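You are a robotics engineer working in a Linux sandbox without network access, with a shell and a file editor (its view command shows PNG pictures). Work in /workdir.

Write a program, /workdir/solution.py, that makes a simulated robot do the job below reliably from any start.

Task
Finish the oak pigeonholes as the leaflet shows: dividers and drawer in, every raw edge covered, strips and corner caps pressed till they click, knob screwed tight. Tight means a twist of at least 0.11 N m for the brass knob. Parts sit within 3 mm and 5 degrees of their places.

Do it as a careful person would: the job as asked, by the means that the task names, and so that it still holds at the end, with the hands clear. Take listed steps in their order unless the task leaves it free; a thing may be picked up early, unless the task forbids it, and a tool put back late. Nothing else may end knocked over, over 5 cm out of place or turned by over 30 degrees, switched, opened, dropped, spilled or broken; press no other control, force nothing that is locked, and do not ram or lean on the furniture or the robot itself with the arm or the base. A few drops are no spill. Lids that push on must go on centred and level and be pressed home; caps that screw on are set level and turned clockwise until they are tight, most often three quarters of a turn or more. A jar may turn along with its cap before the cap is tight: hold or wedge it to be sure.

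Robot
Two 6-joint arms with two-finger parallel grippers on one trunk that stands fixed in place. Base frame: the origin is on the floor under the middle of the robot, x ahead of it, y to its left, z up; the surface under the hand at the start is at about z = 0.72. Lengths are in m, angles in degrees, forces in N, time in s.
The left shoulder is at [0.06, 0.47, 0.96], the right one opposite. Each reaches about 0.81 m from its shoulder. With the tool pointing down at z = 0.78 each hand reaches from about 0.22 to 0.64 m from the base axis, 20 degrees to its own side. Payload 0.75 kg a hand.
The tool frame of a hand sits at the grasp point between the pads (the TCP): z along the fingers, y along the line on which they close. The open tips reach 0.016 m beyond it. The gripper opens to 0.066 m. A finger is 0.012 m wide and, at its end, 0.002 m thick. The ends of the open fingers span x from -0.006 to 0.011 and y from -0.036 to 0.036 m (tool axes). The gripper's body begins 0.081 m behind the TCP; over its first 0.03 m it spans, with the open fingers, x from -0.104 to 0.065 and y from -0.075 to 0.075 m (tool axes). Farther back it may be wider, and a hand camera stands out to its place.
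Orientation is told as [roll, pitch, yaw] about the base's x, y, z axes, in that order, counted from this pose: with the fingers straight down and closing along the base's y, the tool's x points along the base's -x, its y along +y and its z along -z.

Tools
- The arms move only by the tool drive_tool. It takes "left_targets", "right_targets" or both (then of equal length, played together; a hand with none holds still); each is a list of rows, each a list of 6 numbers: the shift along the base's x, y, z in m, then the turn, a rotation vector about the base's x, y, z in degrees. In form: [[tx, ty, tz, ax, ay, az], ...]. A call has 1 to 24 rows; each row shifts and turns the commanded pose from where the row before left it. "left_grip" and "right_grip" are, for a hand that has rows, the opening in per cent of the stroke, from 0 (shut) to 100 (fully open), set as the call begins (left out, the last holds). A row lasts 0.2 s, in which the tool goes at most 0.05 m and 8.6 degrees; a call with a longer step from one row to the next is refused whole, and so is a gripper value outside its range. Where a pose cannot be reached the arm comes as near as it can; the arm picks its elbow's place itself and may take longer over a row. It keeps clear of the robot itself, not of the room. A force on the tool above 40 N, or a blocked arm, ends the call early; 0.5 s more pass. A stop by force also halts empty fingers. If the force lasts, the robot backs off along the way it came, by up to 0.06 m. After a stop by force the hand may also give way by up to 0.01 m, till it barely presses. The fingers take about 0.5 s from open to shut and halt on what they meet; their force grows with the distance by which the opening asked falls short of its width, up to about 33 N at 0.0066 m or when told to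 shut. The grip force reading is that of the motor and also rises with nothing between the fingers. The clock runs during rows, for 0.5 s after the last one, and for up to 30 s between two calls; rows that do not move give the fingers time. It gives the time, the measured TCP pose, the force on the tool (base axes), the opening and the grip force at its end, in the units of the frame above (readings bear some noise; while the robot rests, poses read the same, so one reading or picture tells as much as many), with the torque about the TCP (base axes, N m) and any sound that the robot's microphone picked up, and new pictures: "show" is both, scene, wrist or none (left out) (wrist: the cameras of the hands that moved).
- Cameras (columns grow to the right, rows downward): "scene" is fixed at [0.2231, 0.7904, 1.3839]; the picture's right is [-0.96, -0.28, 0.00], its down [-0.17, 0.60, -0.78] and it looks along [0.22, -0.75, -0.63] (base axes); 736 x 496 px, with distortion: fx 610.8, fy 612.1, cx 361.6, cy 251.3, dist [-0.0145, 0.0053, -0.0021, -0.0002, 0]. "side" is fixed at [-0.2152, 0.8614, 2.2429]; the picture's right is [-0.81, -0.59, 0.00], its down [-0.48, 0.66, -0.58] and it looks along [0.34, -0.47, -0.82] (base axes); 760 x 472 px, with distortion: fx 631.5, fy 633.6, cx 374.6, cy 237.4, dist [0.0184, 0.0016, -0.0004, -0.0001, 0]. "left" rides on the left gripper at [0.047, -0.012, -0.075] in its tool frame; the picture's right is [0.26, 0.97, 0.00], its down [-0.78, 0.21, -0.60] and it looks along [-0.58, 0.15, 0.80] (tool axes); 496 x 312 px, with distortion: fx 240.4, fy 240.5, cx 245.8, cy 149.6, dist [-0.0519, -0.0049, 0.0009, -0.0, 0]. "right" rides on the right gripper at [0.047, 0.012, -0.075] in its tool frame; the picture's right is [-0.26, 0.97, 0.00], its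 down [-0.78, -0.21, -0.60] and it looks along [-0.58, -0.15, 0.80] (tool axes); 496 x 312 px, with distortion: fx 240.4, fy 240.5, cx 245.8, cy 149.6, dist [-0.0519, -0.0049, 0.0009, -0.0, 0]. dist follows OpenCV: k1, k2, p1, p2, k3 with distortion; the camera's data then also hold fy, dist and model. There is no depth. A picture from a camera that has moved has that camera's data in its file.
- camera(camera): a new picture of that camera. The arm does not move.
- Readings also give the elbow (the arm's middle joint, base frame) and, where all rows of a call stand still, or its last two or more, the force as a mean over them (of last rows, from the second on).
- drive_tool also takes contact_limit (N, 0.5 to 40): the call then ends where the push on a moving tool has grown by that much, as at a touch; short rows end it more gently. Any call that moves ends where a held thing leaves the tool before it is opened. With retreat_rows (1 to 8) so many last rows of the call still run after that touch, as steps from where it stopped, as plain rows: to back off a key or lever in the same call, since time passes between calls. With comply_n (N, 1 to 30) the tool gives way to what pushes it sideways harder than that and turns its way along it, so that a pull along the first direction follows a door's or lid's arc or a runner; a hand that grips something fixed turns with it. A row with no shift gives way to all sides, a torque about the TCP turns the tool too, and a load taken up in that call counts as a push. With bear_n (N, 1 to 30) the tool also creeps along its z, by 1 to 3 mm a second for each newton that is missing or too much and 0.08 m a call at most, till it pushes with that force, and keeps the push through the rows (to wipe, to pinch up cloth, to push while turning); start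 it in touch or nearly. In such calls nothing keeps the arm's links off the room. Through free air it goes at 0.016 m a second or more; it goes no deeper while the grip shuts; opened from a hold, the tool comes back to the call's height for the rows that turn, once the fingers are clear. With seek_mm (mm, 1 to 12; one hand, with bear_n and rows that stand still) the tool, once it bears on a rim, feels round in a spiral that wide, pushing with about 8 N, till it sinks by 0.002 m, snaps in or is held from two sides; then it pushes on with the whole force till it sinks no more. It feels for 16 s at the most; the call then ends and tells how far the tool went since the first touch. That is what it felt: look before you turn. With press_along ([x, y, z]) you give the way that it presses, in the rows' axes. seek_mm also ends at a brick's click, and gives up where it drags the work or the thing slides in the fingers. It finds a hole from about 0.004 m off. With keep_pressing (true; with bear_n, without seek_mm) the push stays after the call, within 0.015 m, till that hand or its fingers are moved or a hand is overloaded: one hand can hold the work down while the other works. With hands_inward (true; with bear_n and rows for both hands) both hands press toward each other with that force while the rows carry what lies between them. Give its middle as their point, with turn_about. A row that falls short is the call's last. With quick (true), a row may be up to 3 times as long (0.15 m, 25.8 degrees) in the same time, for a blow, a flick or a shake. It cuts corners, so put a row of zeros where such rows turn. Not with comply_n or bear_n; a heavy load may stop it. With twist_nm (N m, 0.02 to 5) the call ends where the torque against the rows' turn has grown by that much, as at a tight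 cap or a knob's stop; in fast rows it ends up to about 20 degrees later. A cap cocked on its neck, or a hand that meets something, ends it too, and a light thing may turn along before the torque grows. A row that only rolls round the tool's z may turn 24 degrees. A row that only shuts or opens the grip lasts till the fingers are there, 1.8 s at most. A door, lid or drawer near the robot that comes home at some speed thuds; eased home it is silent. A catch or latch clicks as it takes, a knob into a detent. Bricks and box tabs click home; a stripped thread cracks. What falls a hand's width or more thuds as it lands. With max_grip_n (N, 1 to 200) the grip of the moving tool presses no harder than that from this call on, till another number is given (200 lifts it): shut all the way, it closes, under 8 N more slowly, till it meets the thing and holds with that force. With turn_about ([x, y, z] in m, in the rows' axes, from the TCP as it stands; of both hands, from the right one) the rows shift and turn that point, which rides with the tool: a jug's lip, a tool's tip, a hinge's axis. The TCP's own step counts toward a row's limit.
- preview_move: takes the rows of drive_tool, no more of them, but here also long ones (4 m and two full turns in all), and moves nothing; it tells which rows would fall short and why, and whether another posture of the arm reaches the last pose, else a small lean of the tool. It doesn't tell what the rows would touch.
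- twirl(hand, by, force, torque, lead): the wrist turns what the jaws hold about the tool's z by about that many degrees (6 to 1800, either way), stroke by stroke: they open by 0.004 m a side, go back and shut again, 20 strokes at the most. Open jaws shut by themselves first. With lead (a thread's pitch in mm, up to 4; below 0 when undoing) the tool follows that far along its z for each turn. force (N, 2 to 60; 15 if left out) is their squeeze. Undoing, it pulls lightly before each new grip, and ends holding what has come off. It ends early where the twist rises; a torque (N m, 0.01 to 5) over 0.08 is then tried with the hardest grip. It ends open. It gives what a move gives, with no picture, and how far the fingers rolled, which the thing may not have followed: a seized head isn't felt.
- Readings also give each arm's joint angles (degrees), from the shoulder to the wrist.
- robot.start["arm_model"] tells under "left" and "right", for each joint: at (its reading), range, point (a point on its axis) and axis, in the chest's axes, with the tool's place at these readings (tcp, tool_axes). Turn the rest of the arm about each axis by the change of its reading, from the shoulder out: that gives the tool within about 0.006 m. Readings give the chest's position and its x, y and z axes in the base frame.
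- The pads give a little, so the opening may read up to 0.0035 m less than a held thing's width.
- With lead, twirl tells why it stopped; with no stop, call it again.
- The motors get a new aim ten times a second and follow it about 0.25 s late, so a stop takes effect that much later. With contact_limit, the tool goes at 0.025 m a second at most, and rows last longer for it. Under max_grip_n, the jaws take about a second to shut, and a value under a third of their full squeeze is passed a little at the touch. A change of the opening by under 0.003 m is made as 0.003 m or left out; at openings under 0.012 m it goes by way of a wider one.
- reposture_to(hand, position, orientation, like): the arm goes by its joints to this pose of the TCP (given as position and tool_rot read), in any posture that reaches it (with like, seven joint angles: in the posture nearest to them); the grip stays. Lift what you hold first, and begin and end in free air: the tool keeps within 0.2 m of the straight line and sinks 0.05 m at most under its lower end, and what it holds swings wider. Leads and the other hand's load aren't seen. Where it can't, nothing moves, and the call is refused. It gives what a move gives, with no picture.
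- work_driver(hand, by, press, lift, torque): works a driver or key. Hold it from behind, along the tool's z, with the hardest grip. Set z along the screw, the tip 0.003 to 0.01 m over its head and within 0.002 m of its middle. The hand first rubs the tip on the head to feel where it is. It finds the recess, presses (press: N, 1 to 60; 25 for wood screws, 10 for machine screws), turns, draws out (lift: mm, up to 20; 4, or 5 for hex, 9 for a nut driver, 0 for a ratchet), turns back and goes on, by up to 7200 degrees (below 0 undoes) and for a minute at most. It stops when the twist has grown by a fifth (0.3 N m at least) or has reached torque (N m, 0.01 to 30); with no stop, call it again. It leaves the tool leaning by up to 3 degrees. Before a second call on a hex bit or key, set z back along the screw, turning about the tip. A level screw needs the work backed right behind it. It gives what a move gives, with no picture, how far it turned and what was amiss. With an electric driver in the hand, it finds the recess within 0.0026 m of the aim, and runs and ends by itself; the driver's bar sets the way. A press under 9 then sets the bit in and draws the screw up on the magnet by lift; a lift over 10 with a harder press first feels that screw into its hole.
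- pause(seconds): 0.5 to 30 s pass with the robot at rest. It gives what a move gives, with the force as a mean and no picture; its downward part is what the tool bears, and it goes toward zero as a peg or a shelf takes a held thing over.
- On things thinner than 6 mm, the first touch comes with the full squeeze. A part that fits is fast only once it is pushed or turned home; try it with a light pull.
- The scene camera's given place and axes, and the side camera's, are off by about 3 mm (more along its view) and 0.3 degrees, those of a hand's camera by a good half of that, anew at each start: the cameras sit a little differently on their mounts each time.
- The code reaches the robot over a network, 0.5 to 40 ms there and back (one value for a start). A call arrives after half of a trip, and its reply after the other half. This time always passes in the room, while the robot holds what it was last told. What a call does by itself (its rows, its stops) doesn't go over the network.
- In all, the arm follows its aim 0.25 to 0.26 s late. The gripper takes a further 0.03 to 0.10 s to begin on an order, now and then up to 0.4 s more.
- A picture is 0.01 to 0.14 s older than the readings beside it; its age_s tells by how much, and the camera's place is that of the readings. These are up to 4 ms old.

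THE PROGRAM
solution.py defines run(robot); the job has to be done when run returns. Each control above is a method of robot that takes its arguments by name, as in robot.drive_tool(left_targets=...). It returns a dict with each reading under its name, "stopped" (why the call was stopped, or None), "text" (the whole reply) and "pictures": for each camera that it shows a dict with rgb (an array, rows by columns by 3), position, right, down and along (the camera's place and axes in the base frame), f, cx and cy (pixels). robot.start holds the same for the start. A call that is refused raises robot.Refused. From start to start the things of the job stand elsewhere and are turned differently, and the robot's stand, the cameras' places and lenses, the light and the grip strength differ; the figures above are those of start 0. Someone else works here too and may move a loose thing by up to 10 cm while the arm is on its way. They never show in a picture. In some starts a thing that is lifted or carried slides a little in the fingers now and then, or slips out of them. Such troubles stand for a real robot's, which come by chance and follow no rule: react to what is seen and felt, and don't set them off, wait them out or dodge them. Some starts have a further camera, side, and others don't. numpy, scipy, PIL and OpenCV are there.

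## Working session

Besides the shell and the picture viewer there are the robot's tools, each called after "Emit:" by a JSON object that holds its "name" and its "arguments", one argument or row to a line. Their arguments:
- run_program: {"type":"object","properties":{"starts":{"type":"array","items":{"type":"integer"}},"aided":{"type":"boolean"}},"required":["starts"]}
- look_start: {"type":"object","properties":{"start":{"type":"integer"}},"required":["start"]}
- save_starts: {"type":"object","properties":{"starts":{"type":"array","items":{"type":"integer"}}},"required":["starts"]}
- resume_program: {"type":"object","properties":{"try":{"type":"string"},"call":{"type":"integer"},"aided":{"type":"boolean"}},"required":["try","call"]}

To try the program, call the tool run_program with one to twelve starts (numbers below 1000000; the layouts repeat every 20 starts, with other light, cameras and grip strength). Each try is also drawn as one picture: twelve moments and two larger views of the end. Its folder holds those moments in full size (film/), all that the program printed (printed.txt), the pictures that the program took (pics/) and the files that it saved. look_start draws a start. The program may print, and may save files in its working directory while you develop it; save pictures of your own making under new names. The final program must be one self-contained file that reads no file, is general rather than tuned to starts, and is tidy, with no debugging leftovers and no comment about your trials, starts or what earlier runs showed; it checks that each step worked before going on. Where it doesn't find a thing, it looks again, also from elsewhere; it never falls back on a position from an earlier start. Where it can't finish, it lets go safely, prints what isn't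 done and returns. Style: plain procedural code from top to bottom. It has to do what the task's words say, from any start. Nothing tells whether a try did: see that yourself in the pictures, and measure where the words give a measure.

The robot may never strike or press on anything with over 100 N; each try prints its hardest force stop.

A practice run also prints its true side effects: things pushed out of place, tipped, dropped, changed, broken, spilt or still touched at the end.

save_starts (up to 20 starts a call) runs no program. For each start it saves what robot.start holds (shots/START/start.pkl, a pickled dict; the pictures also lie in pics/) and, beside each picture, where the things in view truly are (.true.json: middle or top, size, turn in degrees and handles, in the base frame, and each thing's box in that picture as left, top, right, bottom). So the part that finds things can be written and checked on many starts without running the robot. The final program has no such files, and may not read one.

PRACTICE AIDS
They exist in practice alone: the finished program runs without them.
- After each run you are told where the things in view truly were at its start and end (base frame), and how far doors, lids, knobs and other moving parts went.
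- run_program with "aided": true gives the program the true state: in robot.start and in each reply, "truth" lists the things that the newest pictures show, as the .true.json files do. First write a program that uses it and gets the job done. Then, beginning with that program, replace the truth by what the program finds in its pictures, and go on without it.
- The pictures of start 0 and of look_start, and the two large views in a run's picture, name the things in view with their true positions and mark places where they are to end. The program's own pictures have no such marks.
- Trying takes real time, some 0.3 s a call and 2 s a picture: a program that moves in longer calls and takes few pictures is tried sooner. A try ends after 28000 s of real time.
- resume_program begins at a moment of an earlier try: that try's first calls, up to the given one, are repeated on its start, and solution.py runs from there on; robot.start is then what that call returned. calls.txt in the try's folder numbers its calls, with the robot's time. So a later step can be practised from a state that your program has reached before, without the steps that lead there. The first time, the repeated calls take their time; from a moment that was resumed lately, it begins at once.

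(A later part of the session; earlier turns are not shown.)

```bash
cd /workdir && ls -la . src dev tmp | head -120 && wc -l src/*.py dev/*.py
```

```text
.:
total 84
drwxr-xr-x 10 agent agent  4096 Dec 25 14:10 .
drwxr-xr-x 22 root  root   4096 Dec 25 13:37 ..
drwxr-xr-x  3 agent agent  4096 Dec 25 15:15 dev
drwxr-xr-x  4 agent agent  4096 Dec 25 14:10 old
drwxr-xr-x  2 agent agent  4096 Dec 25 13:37 pics
drwxr-xr-x 19 agent agent  4096 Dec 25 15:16 runs
drwxr-xr-x 22 agent agent  4096 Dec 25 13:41 shots
-rw-r--r--  1 agent agent 40710 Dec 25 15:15 solution.py
drwxr-xr-x  2 agent agent  4096 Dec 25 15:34 src
drwxr-xr-x  3 agent agent  4096 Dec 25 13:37 start0
drwxr-xr-x  2 agent agent  4096 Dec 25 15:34 tmp

dev:
total 48
drwxr-xr-x  3 agent agent 4096 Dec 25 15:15 .
drwxr-xr-x 10 agent agent 4096 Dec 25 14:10 ..
drwxr-xr-x  2 agent agent 4096 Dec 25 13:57 __pycache__
-rw-r--r--  1 agent agent 2331 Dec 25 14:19 ba.py
-rw-r--r--  1 agent agent 1508 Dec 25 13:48 base.py
-rw-r--r--  1 agent agent 1843 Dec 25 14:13 common.py
-rw-r--r--  1 agent agent 1839 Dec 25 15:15 harness.py
-rw-r--r--  1 agent agent 3339 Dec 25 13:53 kitp.py
-rw-r--r--  1 agent agent 1719 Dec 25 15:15 lib0.py
-rw-r--r--  1 agent agent  271 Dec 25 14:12 mk.py
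-rw-r--r--  1 agent agent  736 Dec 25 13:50 mont.py
-rw-r--r--  1 agent agent 1039 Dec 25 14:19 view.py

src:
total 64
drwxr-xr-x  2 agent agent  4096 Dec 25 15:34 .
drwxr-xr-x 10 agent agent  4096 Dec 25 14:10 ..
-rw-r--r--  1 agent agent  1640 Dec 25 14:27 a_head.py
-rw-r--r--  1 agent agent  3372 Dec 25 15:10 b_paint.py
-rw-r--r--  1 agent agent  7118 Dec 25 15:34 b_shapes.py
-rw-r--r--  1 agent agent 12380 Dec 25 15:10 c_vision.py
-rw-r--r--  1 agent agent  3405 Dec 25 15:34 c_wsearch.py
-rw-r--r--  1 agent agent  3373 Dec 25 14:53 d_kin.py
-rw-r--r--  1 agent agent  6699 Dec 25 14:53 e_track.py
-rw-r--r--  1 agent agent  4805 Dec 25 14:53 f_move.py

tmp:
total 50176
drwxr-xr-x  2 agent agent     4096 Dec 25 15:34 .
drwxr-xr-x 10 agent agent     4096 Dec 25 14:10 ..
-rw-r--r--  1 agent agent     1621 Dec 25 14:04 a.py
-rw-r--r--  1 agent agent      848 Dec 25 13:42 b.py
-rw-r--r--  1 agent agent     9888 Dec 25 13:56 ba.pkl
-rw-r--r--  1 agent agent     1606 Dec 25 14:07 c.py
-rw-r--r--  1 agent agent 21386199 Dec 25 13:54 cams.pkl
-rw-r--r--  1 agent agent      968 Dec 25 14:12 d.py
-rw-r--r--  1 agent agent      959 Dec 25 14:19 e.py
-rw-r--r--  1 agent agent     1592 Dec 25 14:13 e1.py
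-rw-r--r--  1 agent agent     1455 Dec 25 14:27 e2.py
-rw-r--r--  1 agent agent     2130 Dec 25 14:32 e3.py
-rw-r--r--  1 agent agent     1613 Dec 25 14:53 e4.py
-rw-r--r--  1 agent agent     1513 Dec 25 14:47 e5.py
-rw-r--r--  1 agent agent     2926 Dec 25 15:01 e6.py
-rw-r--r--  1 agent agent     1777 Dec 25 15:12 e7.py
-rw-r--r--  1 agent agent     1042 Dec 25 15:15 e8.py
-rw-r--r--  1 agent agent      513 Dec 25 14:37 f.py
-rw-r--r--  1 agent agent     1766 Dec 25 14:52 g.py
-rw-r--r--  1 agent agent     1482 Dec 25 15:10 h.py
-rw-r--r--  1 agent agent      472 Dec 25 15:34 i.py
-rw-r--r--  1 agent agent  2891841 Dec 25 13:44 l1.png
-rw-r--r--  1 agent agent  2888936 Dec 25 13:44 l2.png
-rw-r--r--  1 agent agent   725347 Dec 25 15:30 m.png
-rw-r--r--  1 agent agent  2253401 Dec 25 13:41 m0.png
-rw-r--r--  1 agent agent  2555057 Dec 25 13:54 m1.png
-rw-r--r--  1 agent agent  2220325 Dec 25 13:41 m12.png
-rw-r--r--  1 agent agent  2325403 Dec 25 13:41 m16.png
-rw-r--r--  1 agent agent  2592656 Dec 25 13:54 m2.png
-rw-r--r--  1 agent agent  2552311 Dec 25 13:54 m3.png
-rw-r--r--  1 agent agent  2268005 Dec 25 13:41 m4.png
-rw-r--r--  1 agent agent  2207357 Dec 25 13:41 m8.png
-rw-r--r--  1 agent agent  2915219 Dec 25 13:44 r.png
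-rw-r--r--  1 agent agent     1296 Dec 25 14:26 reach.py
-rw-r--r--  1 agent agent  1472977 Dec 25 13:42 z.png
   61 src/a_head.py
   62 src/b_paint.py
  129 src/b_shapes.py
  225 src/c_vision.py
   60 src/c_wsearch.py
   77 src/d_kin.py
  134 src/e_track.py
  108 src/f_move.py
   34 dev/ba.py
   25 dev/base.py
   30 dev/common.py
   38 dev/harness.py
   45 dev/kitp.py
   32 dev/lib0.py
    4 dev/mk.py
   12 dev/mont.py
   22 dev/view.py
 1098 total
```

```bash
cd /workdir && cat src/a_head.py src/b_paint.py src/b_shapes.py
```

```text
"""Assembles the oak pigeonholes with two arms, guided by the hand cameras.

Lengths are in mm and poses are 4 x 4 matrices.  The kit frame lies on the
packing board under the middle of the carcass: x toward the carcass's TOP,
z up.  Each picture is matched against a drawing of the kit, which tells where
the camera and the part in the fingers really are.
"""
import cv2
import numpy as np
from scipy import ndimage
from scipy.spatial.transform import Rotation


class Trouble(Exception):
    """A step did not work."""


# ---------------------------------------------------------------- poses

def pose(x=0.0, y=0.0, z=0.0, yaw=0.0, pitch=0.0, roll=0.0):
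    T = np.eye(4)
    T[:3, :3] = Rotation.from_euler("ZYX", [yaw, pitch, roll], degrees=True).as_matrix()
    T[:3, 3] = x, y, z
    return T


def inv(T):
    out = np.eye(4)
    out[:3, :3] = T[:3, :3].T
    out[:3, 3] = -T[:3, :3].T @ T[:3, 3]
    return out


def apply(T, points):
    return np.asarray(points, float) @ T[:3, :3].T + T[:3, 3]


def from_step(v):
    """The pose of a shift (mm) and a rotation vector (degrees)."""
    T = np.eye(4)
    T[:3, :3] = Rotation.from_rotvec(np.radians(v[3:6])).as_matrix()
    T[:3, 3] = v[:3]
    return T


def to_step(T):
    return np.r_[T[:3, 3], np.degrees(Rotation.from_matrix(T[:3, :3]).as_rotvec())]


def step_map(T):
    """Turns a small step in the frame T into the same step in T's parent frame."""
    R = T[:3, :3]
    A = np.zeros((6, 6))
    A[:3, :3] = A[3:, 3:] = R
    A[:3, 3:] = np.radians(np.cross(T[:3, 3], R.T).T)
    return A


def spread(*sigmas):
    return np.diag(np.square(np.array(sigmas, float)))


# ---------------------------------------------------------------- paints and shapes

(NOTHING, ROBOT, TABLE, BOARD, BOARD_SIDE, BRACKET, REST, OAK, RAW, RAW_SIDE, SLOT, HOLE, WHITE, LABEL,
 STRIP, STRIP_SIDE, BRASS, BRASS_SIDE, FRONT, GREY, INSIDE) = range(21)
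COLOURS = np.array([(133, 114, 90), (30, 28, 26), (124, 89, 59), (131, 98, 66), (101, 70, 43), (117, 83, 54),
                    (46, 30, 16), (68, 44, 26), (181, 139, 93), (112, 80, 50), (90, 62, 36), (38, 22, 10),
                    (184, 160, 137), (209, 171, 102), (105, 67, 42), (54, 32, 15), (139, 92, 24), (103, 60, 10),
                    (127, 88, 58), (135, 112, 93), (74, 62, 50)], float)
COLOUR_AXES = np.array([(0.33, 0.34, 0.33), (2.0, -2.0, 0.0), (0.5, 0.5, -1.0)])
MIN_CONTRAST = 0.3
EDGE_WORTH = 0.5


def block(a, b, paints, cuts=(), radius=0.0):
    """A box between two corners, with the paints of its x, y and z faces and the boxes cut out of it."""
    cuts = [(np.minimum(p, q), np.maximum(p, q), np.array(inner)) for p, q, inner in cuts]
    return np.minimum(a, b), np.maximum(a, b), np.array(paints), cuts, radius


def drum(top, radius, height, paints, rounded=0.0):
    """An upright cylinder under the middle of its top, with the paints of its wall and its top."""
    return np.array(top, float), radius, height, paints, rounded


def box_lines(corners, radius):
    for axis in range(3):
        u, v = (axis + 1) % 3, (axis + 2) % 3
        length = corners[1, axis] - corners[0, axis]
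        if not 2 * radius + 1 < length < 2000:
            continue
        count = int(length / 1.5) + 1
        for i, j in ((0, 0), (0, 1), (1, 0), (1, 1)):
            points = np.zeros((count, 3))
            points[:, u], points[:, v] = corners[i, u], corners[j, v]
            points[:, axis] = corners[0, axis] + radius + (np.arange(count) + 0.5) / count * (length - 2 * radius)
            faces = [np.eye(3)[u] * (2 * i - 1), np.eye(3)[v] * (2 * j - 1)]
            yield (points, np.tile(np.eye(3)[axis] * length / count, (count, 1)), np.tile(faces, (count, 1, 1)),
                   np.full(count, radius))


def drum_lines(top, radius, height, _, rounded):
    angle = np.arange(48) * np.pi / 24
    out, up = np.c_[np.cos(angle), np.sin(angle), 0 * angle], np.tile([0.0, 0.0, 1.0], (48, 1))
    for drop, way in {0: 1, height: -1}.items():
        yield (top + radius * out - drop * up, np.cross(up, out) * radius * np.pi / 24, np.stack([out, way * up], 1),
               np.full(48, rounded))
    for drop in np.arange(rounded + 0.75, height - rounded, 1.5):
        yield top + radius * out - drop * up, up, np.stack([out, out], 1), np.zeros(48)


def make_shape(blocks, drums=()):
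    """A rigid shape of blocks and drums, with points along all its edges."""
    boxes = {}
    for lo, hi, _, cuts, radius in blocks:
        boxes[tuple(lo), tuple(hi)] = radius
        boxes.update({(tuple(p), tuple(q)): 0.0 for p, q, _ in cuts})
    lines = [line for corners, radius in boxes.items() for line in box_lines(np.array(corners, float), radius)]
    lines += [line for one in drums for line in drum_lines(*one)]
    points, steps, faces, radii = (np.concatenate(column) for column in zip(*lines))
    return {"blocks": blocks, "drums": drums, "points": points, "steps": steps, "faces": faces, "radii": radii,
            "lottery": np.arange(len(points)) * 0.618034 % 1}


# ---------------------------------------------------------------- the drawing of the kit

TABLE_TOP = 720.0
RIM = 90.0
STRIP_HEAD = 8.0
SIDES = [(s, t) for s in (-1, 1) for t in (-1, 1)]


def carcass_shape():
    groove, slot, cuts = [RAW_SIDE, RAW_SIDE, WHITE], [SLOT] * 3, []
    for s, t in SIDES:
        cuts.append(((s * 94, t * 47.5 - 8.5, 6), (s * 97, t * 47.5 + 8.5, RIM), groove))
        cuts.append(((t * 32 - 6.5, s * 134.45, 6), (t * 32 + 6.5, s * 137.45, RIM), groove))
    for s in (-1, 1):
        cuts.append(((s * 102 - 2.5, -122.5, RIM - 9), (s * 102 + 2.5, 122.5, RIM), slot))
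        cuts.append(((-82, s * 142.45 - 2.5, RIM - 9), (82, s * 142.45 + 2.5, RIM), slot))
    hollow = ((-94, -134.45, 6), (94, 134.45, RIM), [OAK, OAK, WHITE])
    return make_shape([block((-110, -150.45, 0), (110, 150.45, RIM), [OAK, OAK, RAW], cuts + [hollow] + cuts[:8]),
                       block((25, -25, 6), (75, 25, 6.1), [LABEL] * 3)],
                      [drum((s * 102, t * 142.45, RIM), 3.4, 0, [HOLE] * 2) for s, t in SIDES])


def divider_shape(length, thickness, slot, grooved):
    y = thickness / 2
    cuts = [((t * 32 - 6.5, s * y, -84), (t * 32 + 6.5, s * (y - 3), 0), [RAW_SIDE] * 3) for s, t in SIDES if grooved]
    cuts.append(((-slot / 2, -2.5, -9), (slot / 2, 2.5, 0), [SLOT] * 3))
    return make_shape([block((-length / 2, -y, -84), (length / 2, y, 0), [RAW_SIDE, OAK, RAW], cuts)])


def strip_shape(length, width):
    return make_shape([block((-length / 2, -width / 2, -STRIP_HEAD), (length / 2, width / 2, 0),
                             [STRIP_SIDE, STRIP_SIDE, STRIP], radius=1.0)])


def cap_shape():
    return make_shape([block((-8, -8, -10), (8, 8, 0), [BRASS_SIDE, BRASS_SIDE, BRASS], radius=1.0)])


def drawer_shape():
    hollow = ((-34.5, -23, -88), (34.5, 27, -16), [INSIDE] * 3)
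    return make_shape([block((-38.5, -27, -12), (38.5, 27, 0), [OAK, OAK, FRONT], radius=0.5),
                       block((-38.4, -26.9, -92), (38.4, 26.9, -12), [GREY] * 3, [hollow])],
                      [drum((0, 0, 0), 3.2, 0, [HOLE] * 2)])


def knob_shape():
    return make_shape([], [drum((0, 0, 0), 12, 10.5, [BRASS_SIDE, BRASS], 1.0),
                           drum((0, 0, -10.5), 5, 9, [BRASS_SIDE] * 2), drum((0, 0, -19.5), 8, 2, [BRASS_SIDE] * 2)])


def board_shape(parts):
    blocks = [block((-175, -430, -18), (175, 430, 0), [BOARD_SIDE, BOARD_SIDE, BOARD]),
              block((-180, -3000, -40), (3000, 3000, -18), [TABLE] * 3)]
    for s, t in SIDES:
        corner = (s * 122.8, t * 163.2, 0)
        blocks.append(block(corner, (s * 81.4, t * 151.9, 12), [RAW_SIDE, RAW_SIDE, BRACKET]))
        blocks.append(block(corner, (s * 111.5, t * 121.8, 12), [RAW_SIDE, RAW_SIDE, BRACKET]))
    for part in parts:
        if part["kind"] == "strip":
            (x, y, top), reach = part["nest"][:3, 3], np.array(part["size"]) / 2 - 3
            blocks.append(block(np.r_[(x, y) - reach, 0], np.r_[(x, y) + reach, top - STRIP_HEAD], [REST] * 3))
    holes = [drum(part["nest"][:3, 3] * (1, 1, 0), 3.4, 0, [HOLE] * 2) for part in parts
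             if part["kind"] in ("cap", "knob")]
    return make_shape(blocks, holes)


def kit_parts():
    """The parts in the leaflet's order.

    A part's origin is the middle of its top and its length lies along x.  Its
    foot (length, width, depth under the top) is what goes into the carcass,
    its nest is where it is packed and its home is where it belongs.
    """
    parts = {}

    def add(name, kind, size, foot, shape, nest, home):
        parts[name] = {"name": name, "kind": kind, "size": size, "foot": foot, "shape": shape, "nest": nest,
                       "home": home, **HANDLING[kind]}

    upright, short = divider_shape(192.8, 16, 164, True), divider_shape(83.7, 12, 55, False)
    for name, y, home in (("left upright", 390, 47.5), ("right upright", 340, -47.5)):
        add(name, "divider", (192.8, 16), (192.8, 16, 84), upright, pose(50, y, 72), pose(0, home, RIM))
    for name, nest, home in (("middle divider", (105, 290), (-32, 0)), ("right divider", (105, 240), (32, -94.95)),
                             ("left divider", (-5, 290), (32, 94.95))):
        add(name, "divider", (83.7, 12), (83.7, 12, 84), short, pose(*nest, 72), pose(*home, RIM, 90))
    corners = {"far right": (1, -1), "near right": (-1, -1), "far left": (1, 1), "near left": (-1, 1)}
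    for i, (corner, (s, t)) in enumerate(corners.items()):
        add(corner + " cap", "cap", (16, 16), (0, 6, 18), cap_shape(), pose(-115, 390 - 42 * i, 10),
            pose(s * 102, t * 142.45, RIM + 10))
    top = RIM + STRIP_HEAD
    for i, (wall, s) in enumerate({"far": 1, "near": -1}.items()):
        add(wall + " strip", "strip", (268, 16), (244, 4, 14), strip_shape(268, 16), pose(-5, -205 - 39 * i, 16),
            pose(s * 102, 0, top, 90))
    walls = {"left wall": 142.45, "left upright": 47.5, "right upright": -47.5, "right wall": -142.45}
    for i, (wall, y) in enumerate(walls.items()):
        add(wall + " strip", "strip", (187, 16), (163, 4, 14), strip_shape(187, 16), pose(-55, -283 - 39 * i, 16),
            pose(0, y, top))
    for i, divider in enumerate(["left divider", "middle divider", "right divider"]):
        add(divider + " strip", "strip", (78, 12), (54, 4, 14), strip_shape(78, 12), pose(110, -283 - 39 * i, 16),
            parts[divider]["home"] @ pose(z=STRIP_HEAD))
    add("drawer", "drawer", (77, 54), (76.8, 53.8, 92), drawer_shape(), pose(-10, 225, 92), pose(-66, 0, top, -90))
    add("knob", "knob", (24, 24), (0, 5.5, 30.5), knob_shape(), pose(-115, 215, 21.5), pose(-66, 0, top + 21.5))
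    return parts


def kit_bodies(parts):
    """The shapes of the kit as it is packed, with their poses."""
    bodies = {"board": (board_shape(parts.values()), pose()), "carcass": (carcass_shape(), pose())}
    bodies.update({name: (part["shape"], part["nest"]) for name, part in parts.items()})
    return bodies


# How each kind of part is handled.  depths: how far below the top the fingertips may reach; yaws: how it may be
# gripped; turns: how it may sit; travel: how deep its foot goes in; loose: how deep before it must be pressed or
# screwed; roll and dip: its tilt as it enters; short: how far it starts from the end and from the side of the hole.
HANDLING = {
    "divider": {"depths": (36, 29, 22), "yaws": (0, 180), "turns": (0, 180), "travel": 84, "loose": 84,
                "roll": 14, "dip": 7.0, "short": (1.0, 2.5)},
    "cap": {"depths": (9,), "yaws": (0, 90, 180, 270), "turns": (0, 90, 180, 270), "travel": 8, "loose": 7,
            "roll": 20, "dip": 0.0, "short": (0.0, 1.2)},
    "strip": {"depths": (7.3,), "yaws": (0, 180), "turns": (0, 180), "travel": 6, "loose": 5.4,
              "roll": 20, "dip": 8.5, "short": (1.3, 1.3)},
    "drawer": {"depths": (8,), "yaws": (0, 180), "turns": (0,), "travel": 92, "loose": 92,
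               "roll": 6, "dip": 7.0, "short": (3.0, 3.0)},
    "knob": {"depths": (9,), "yaws": (0, 45, 90, 270, 315), "turns": (0, 45, 90, 270, 315), "travel": 9, "loose": 3,
             "roll": 18, "dip": 0.0, "short": (0.0, 1.0)},
}
```

```bash
cd /workdir && cat src/c_vision.py src/c_wsearch.py
```

```text
# ---------------------------------------------------------------- pictures

def read_picture(picture):
    """What the matching needs of a picture: lens, stated pose, colours, the robot's own pixels."""
    rgb = np.asarray(picture["rgb"], np.float32)
    soft = cv2.GaussianBlur(rgb, (0, 0), 1.3)
    red, green, blue = soft[..., 0], soft[..., 1], soft[..., 2]
    robot = ((red < 75) & (red - blue < 0.30 * red + 2.5)).astype(np.uint8)
    robot = cv2.morphologyEx(robot, cv2.MORPH_OPEN, np.ones((5, 5), np.uint8))
    stated = np.eye(4)
    stated[:3, :3] = Rotation.from_matrix(np.array([picture[k] for k in ("right", "down", "along")]).T).as_matrix()
    stated[:3, 3] = np.array(picture["position"]) * 1000
    return {"rgb": rgb, "stated": stated, "size": np.array(rgb.shape[1::-1]),
            "robot": cv2.dilate(robot, np.ones((3, 3), np.uint8)).astype(np.float32),
            "f": np.array([picture["f"], picture.get("fy", picture["f"])]),
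            "centre": np.array([picture["cx"], picture["cy"]]),
            "dist": np.array(picture.get("dist", np.zeros(5)), float)}


def distort(view, xy):
    k1, k2, p1, p2, k3 = view["dist"]
    x, y = xy[..., 0], xy[..., 1]
    r2 = np.minimum(x * x + y * y, 3.0)
    gain = 1 + r2 * (k1 + r2 * (k2 + r2 * k3))
    return np.stack([x * gain + 2 * p1 * x * y + p2 * (r2 + 2 * x * x),
                     y * gain + 2 * p2 * x * y + p1 * (r2 + 2 * y * y)], -1)


def project(view, points):
    """Pixels of points that are given in the camera's frame."""
    return distort(view, points[..., :2] / np.maximum(points[..., 2:], 1.0)) * view["f"] + view["centre"]


def rays_of(view, pixels):
    wanted = (pixels - view["centre"]) / view["f"]
    xy = wanted.copy()
    for _ in range(7):
        xy += wanted - distort(view, xy)
    return np.concatenate([xy, np.ones_like(xy[..., :1])], -1)


def sample(image, pixels):
    flat = np.asarray(pixels, np.float32).reshape(len(pixels), -1, 2)
    out = [cv2.remap(image, part[..., 0], part[..., 1], cv2.INTER_LINEAR, borderMode=cv2.BORDER_REPLICATE)
           for part in np.array_split(flat, len(flat) // 30000 + 1)]
    return np.concatenate(out).reshape(pixels.shape[:-1] + image.shape[2:])


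def in_frame(view, pixels, margin):
    return np.all((pixels > margin) & (pixels < view["size"] - 1 - margin), -1)


# ---------------------------------------------------------------- drawing the kit

def slabs(origin, inverse, lo, hi):
    a, b = (lo - origin) * inverse, (hi - origin) * inverse
    return np.minimum(a, b), np.maximum(a, b)


def cast(bodies, camera, rays):
    """Depth and paint that each ray of the camera meets first, and the index of that body."""
    depth = np.full(len(rays), 1e9)
    paint = np.full(len(rays), NOTHING)
    owner = np.full(len(rays), -1)
    for index, (shape, T) in enumerate(bodies.values()):
        local = inv(T) @ camera
        origin, way = local[:3, 3], rays @ local[:3, :3].T
        inverse = 1 / np.where(np.abs(way) < 1e-9, 1e-9, way)
        for lo, hi, paints, cuts, _ in shape["blocks"]:
            near, far = slabs(origin, inverse, lo, hi)
            enter, leave = near.max(1), far.min(1)
            hit = np.flatnonzero((enter < leave) & (enter > 0) & (enter < depth))
            if not len(hit):
                continue
            enter, leave, met = enter[hit], leave[hit], paints[near[hit].argmax(1)]
            for cut_lo, cut_hi, cut_paints in cuts:
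                near, far = slabs(origin, inverse[hit], cut_lo, cut_hi)
                inside = (near.max(1) < enter + 1e-4) & (far.min(1) > enter)
                enter = np.where(inside, far.min(1), enter)
                met = np.where(inside, cut_paints[far.argmin(1)], met)
            good = (enter < leave - 1e-4) & (enter < depth[hit])
            depth[hit[good]], paint[hit[good]], owner[hit[good]] = enter[good], met[good], index
        for top, radius, height, paints, _ in shape["drums"]:
            off, square = origin - top, np.sum(way[:, :2] ** 2, 1) + 1e-12
            middle = -way[:, :2] @ off[:2] / square
            half = np.sqrt(np.maximum(middle ** 2 - (off[:2] @ off[:2] - radius ** 2) / square, 0))
            near, far = slabs(off[2], inverse[:, 2], -height - 1e-3, 0.0)
            enter = np.maximum(middle - half, near)
            good = (enter < np.minimum(middle + half, far)) & (enter > 0) & (enter < depth + 0.3)
            depth[good], owner[good] = enter[good], index
            paint[good] = np.where(middle - half > near, *paints)[good]
    return depth, paint, owner


def outline(view, bodies, camera, wanted, spacing):
    """Points along the visible edges of the wanted bodies, with the change of colour across each."""
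    found = []
    for name in wanted:
        index, (shape, T) = list(bodies).index(name), bodies[name]
        to_camera = inv(camera) @ T
        points = apply(to_camera, shape["points"])
        pixels = project(view, points)
        along = project(view, points + shape["steps"] @ to_camera[:3, :3].T) - pixels
        length = np.hypot(*along.T) + 1e-9
        chosen = shape["lottery"] < length / spacing
        ids = np.flatnonzero(chosen & (points[:, 2] > 15) & in_frame(view, pixels, 2))
        along = along[ids] / length[ids, None]
        found.append((np.full(len(ids), index), ids, points[ids], pixels[ids], along[:, ::-1] * [1, -1],
                      apply(to_camera, shape["points"][ids] - rounding(shape, ids, inv(to_camera)[:3, 3]))))
    body, ids, sharp, pixels, normal, points = (np.concatenate(column) for column in zip(*found))
    probes = pixels + np.array([-0.35, 0.35, -1.6, 1.6])[:, None, None] * normal
    depth, paint, owner = (a.reshape(4, -1) for a in cast(bodies, camera, rays_of(view, probes.reshape(-1, 2))))
    slack = 1.0 + 0.012 * sharp[:, 2]
    own = (owner[:2] == body) & (np.abs(depth[:2] - sharp[:, 2]) < slack)
    seen = own.any(0) & (depth[:2].min(0) > sharp[:, 2] - 2 * slack) & (paint[0] != paint[1])
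    seen &= (paint[2] == paint[0]) & (paint[3] == paint[1]) & (paint[:2] != ROBOT).all(0)
    edges = {"body": body, "id": ids, "point": points, "normal": normal, "before": paint[0], "after": paint[1],
             "pixel": project(view, points)}
    return {key: value[seen] for key, value in edges.items()}


def rounding(shape, ids, eye):
    """How far the visible line of a rounded edge lies inside the sharp corner."""
    a, b = shape["faces"][ids, 0], shape["faces"][ids, 1]
    to_eye = eye - shape["points"][ids]
    ea, eb = np.sum(to_eye * a, 1, keepdims=True), np.sum(to_eye * b, 1, keepdims=True)
    way = np.where(ea * eb < 0, np.abs(eb) * a + np.abs(ea) * b, a + b)
    way /= np.linalg.norm(way, axis=1, keepdims=True) + 1e-9
    return shape["radii"][ids, None] * (a + b - way)


# ---------------------------------------------------------------- matching edges

def edge_profiles(view, edges, reach):
    """How well each step across each edge fits the colours that should meet there (0 to 1)."""
    steps = np.arange(-reach - 1.5, reach + 1.6, 0.5)
    normal = edges["normal"][:, None]
    line = edges["pixel"][:, None] + steps[:, None] * normal
    tangent = normal[..., ::-1] * [1, -1]
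    colour = sum(sample(view["rgb"], line + k * tangent) for k in (-1.5, -0.5, 0.5, 1.5)) / 4
    colour = ndimage.gaussian_filter1d(colour, 1.0, axis=1)
    before, after = colour[:, :-6], colour[:, 6:]
    change = (np.log(after + 12) - np.log(before + 12)) @ COLOUR_AXES.T
    expected = (np.log(COLOURS[edges["after"]] + 12) - np.log(COLOURS[edges["before"]] + 12)) @ COLOUR_AXES.T
    size = np.linalg.norm(expected, axis=1)[:, None] + 1e-9
    along = np.einsum("nsk,nk->ns", change, expected) / size
    agreement = np.clip(along / (np.linalg.norm(change, axis=2) + 1e-6), 0, 1)
    fit = np.tanh(np.maximum(along, 0) / (0.45 * size + 0.1)) * agreement ** 2
    slope = np.linalg.norm(colour[:, 4:-2] - colour[:, 2:-4], axis=2)
    blind = (sample(view["robot"], line) > 0) | ~in_frame(view, line, 1)
    blind = ndimage.maximum_filter1d(blind, 7, axis=1)[:, 3:-3]
    return steps[3:-3], np.where(blind, 0, fit), slope, blind


def edge_candidates(view, edges, reach, count):
    """The best few places across each edge: offsets in pixels, their fit, and whether the edge is hidden."""
    steps, fit, slope, blind = edge_profiles(view, edges, reach)
    left, mid, right = slope[:, :-2], slope[:, 1:-1], slope[:, 2:]
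    score = np.where((mid > left) & (mid >= right), fit[:, 1:-1], 0)
    offset = steps[1:-1] + 0.25 * np.clip((left - right) / np.minimum(left + right - 2 * mid, -1e-6), -1, 1)
    best = np.argsort(-score, 1)[:, :count]
    return np.take_along_axis(offset, best, 1), np.take_along_axis(score, best, 1), blind[:, len(steps) // 2]


def edge_jacobian(view, edges, frame):
    """Pixels that each edge moves across itself per step of a frame (given in the camera's) that carries it."""
    points = edges["point"]
    pull = np.stack([np.sum((project(view, points + 0.01 * axis) - edges["pixel"]) * edges["normal"], 1) / 0.01
                     for axis in np.eye(3)], 1) @ frame[:3, :3]
    return np.c_[pull, np.radians(np.cross(apply(inv(frame), points), pull))]


def solve_edges(jacobian, offsets, scores, mean, prior, search):
    """The step that lays most edges on candidates, and the information gained."""
    values, vectors = np.linalg.eigh(prior)
    root = vectors * np.sqrt(np.maximum(values, 0))
    J, offsets = jacobian @ root, offsets - (jacobian @ mean)[:, None]
    sway = np.sqrt(np.mean(np.sum(J * J, 1)))
    starts = np.linalg.lstsq(root, -mean, rcond=1e-6)[0][None]
    widths = [1.2, 0.8, 0.6, 0.6]
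    if search:
        starts = np.r_[starts, np.random.default_rng(0).normal(size=(search, len(mean)))]
        widths = list(np.geomspace(max(0.3 * sway, 1.5), 0.8, 9)) + [0.6]
    for width in widths:
        miss = offsets - (starts @ J.T)[..., None]
        near = scores * np.exp(-0.5 * (miss / width) ** 2)
        merit = EDGE_WORTH * near.max(2).sum(1) - 0.5 * np.sum(starts ** 2, 1)
        keep = np.argsort(-merit)[:max(12, len(starts) // 4)]
        share = near[keep] / (near[keep].sum(2, keepdims=True) + 0.25) * scores * EDGE_WORTH / width ** 2
        weight = share.sum(2)
        H = (J.T * weight[:, None]) @ J + np.eye(len(mean))
        starts = np.linalg.solve(H, ((share * offsets).sum(2) @ J)[..., None])[..., 0]
    return mean + root @ starts[0], (jacobian.T * weight[0]) @ jacobian


def match(view, bodies, camera, wanted, frame, prior, carried):
    """Corrects a frame (given in the kit's) so that the wanted bodies' edges fit the picture.

    The frame carries the camera or the wanted bodies.  Gives the step in that
    frame, the information on it, the share of edges that fit and their number.
    """
    total, info, share, count = np.eye(4), np.zeros((6, 6)), 0.0, 0
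    rounds = [(True, 8.0), (True, 6.0), (False, 4.0), (False, 4.0)]
    for number, (search, spacing) in enumerate(rounds):
        motion = frame @ total @ inv(frame)
        eye = motion @ camera if carried == "camera" else camera
        placed = {name: (shape, motion @ T if carried == "bodies" and name in wanted else T)
                  for name, (shape, T) in bodies.items()}
        edges = outline(view, placed, eye, wanted, spacing)
        contrast = np.log((COLOURS[edges["after"]] + 12) / (COLOURS[edges["before"]] + 12)) @ COLOUR_AXES.T
        edges = {key: value[np.linalg.norm(contrast, axis=1) > MIN_CONTRAST] for key, value in edges.items()}
        if len(edges["id"]) < 6:
            return np.zeros(6), np.zeros((6, 6)), 0.0, 0
        jacobian = edge_jacobian(view, edges, inv(eye) @ frame @ total) * (-1 if carried == "camera" else 1)
        sway = np.sqrt(np.mean(np.sum(jacobian @ prior * jacobian, 1)))
        reach = np.ceil(np.clip(3 * sway, 4, [60, 10, 4, 4][number]))
        offsets, scores, hidden = edge_candidates(view, edges, reach, int(2 + reach // 12))
        tries = int(np.clip(8 * sway ** 1.5, 20, 600) if number == 0 else 20) if search else 0
        step, info = solve_edges(jacobian, offsets, scores, -to_step(total), prior, tries)
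        total = total @ from_step(step)
        fits = ((np.abs(offsets - (jacobian @ step)[:, None]) < 1.0) & (scores > 0.3)).any(1)
        count, share = fits.sum(), fits.sum() / max(np.sum(~hidden | fits), 1)
    return to_step(total), info, share, count



# ---------------------------------------------------------------- searching

def top_view(view, camera, centre, half, scale):
    """The picture's changes of colour along x and y on the level plane through the centre."""
    steps = np.arange(-half, half + 1) * scale
    points = apply(inv(camera), np.stack(np.broadcast_arrays(steps[None], steps[:, None], 0.0), -1) + centre)
    pixels = project(view, points)
    seen = in_frame(view, pixels, 3) & (points[..., 2] > 15) & (sample(view["robot"], pixels) == 0)
    colour = cv2.GaussianBlur(np.log(sample(view["rgb"], pixels) + 12) @ COLOUR_AXES.T, (0, 0), 1.0)
    seen = ndimage.binary_erosion(seen, iterations=2)[..., None]
    return np.gradient(colour, axis=1) * seen, np.gradient(colour, axis=0) * seen


def likely_poses(view, camera, shape, T, radius, count):
    """Level poses within a radius of T at which the outline of the shape's top shows best."""
    points, steps = shape["points"], shape["steps"]
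    top = (points[:, 2] > points[:, 2].max() - 0.01) & (np.abs(steps[:, 2]) < 1e-6)
    points, steps = points[top], steps[top]
    size = np.hypot(*points[:, :2].T).max()
    scale = max(0.7, size / 70)
    own, half = int(size / scale) + 2, int((size + radius) / scale) + 2
    along_x, along_y = top_view(view, camera, T[:3, 3] + (0, 0, points[0, 2]), half, scale)
    normals = np.radians(np.arange(12) * 15)
    strengths = [np.linalg.norm(along_x * np.cos(a) + along_y * np.sin(a), axis=2) for a in normals]
    strengths = [np.tanh((one - strengths[i - 6]) / 0.05).astype(np.float32) for i, one in enumerate(strengths)]
    yaws, scores = np.arange(0, 180, np.clip(np.degrees(2.5 * scale / size), 2, 15)), []
    for yaw in yaws:
        cells = np.round(apply(pose(yaw=yaw), points)[:, :2] / scale).astype(int) + own
        bins = np.round((np.degrees(np.arctan2(steps[:, 1], steps[:, 0])) + yaw + 90) / 15).astype(int) % 12
        score = 0
        for i in np.unique(bins):
            template = np.zeros((2 * own + 1, 2 * own + 1), np.float32)
            template[cells[bins == i, 1], cells[bins == i, 0]] = 1
            score = score + cv2.matchTemplate(strengths[i], template, cv2.TM_CCORR)
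        scores.append(score)
    best, which = np.max(scores, 0), np.argmax(scores, 0)
    rows, columns = np.nonzero(best == ndimage.maximum_filter(best, int(8 / scale) | 1))
    order = np.argsort(-best[rows, columns])[:count]
    return [pose(*(T[:2, 3] + (np.array([column, row]) + own - half) * scale), T[2, 3], yaws[which[row, column]] + flip)
            for row, column in zip(rows[order], columns[order]) for flip in (0, 180)]


def find_kit(bodies, picture):
    """The kit's pose in the base frame from a fixed camera's picture, or None."""
    view = read_picture(picture)
    found, most = None, 250
    for kit in likely_poses(view, view["stated"], bodies["carcass"][0], pose(450, 0, TABLE_TOP + 18), 250, 3):
        for prior in (spread(5, 5, 6, 0.3, 0.3, 1.5), spread(2, 2, 3, 0.2, 0.2, 0.5)):
            step, _, share, count = match(view, bodies, inv(kit) @ view["stated"], list(bodies), pose(), prior, "camera")
            kit = kit @ inv(from_step(step))
            NOTE("kit", to_step(kit), share, count)
            if share < 0.4:
                break
        if share > 0.55 and count > most:
            found, most = kit, count
            if share > 0.7:
                break
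    return found
```

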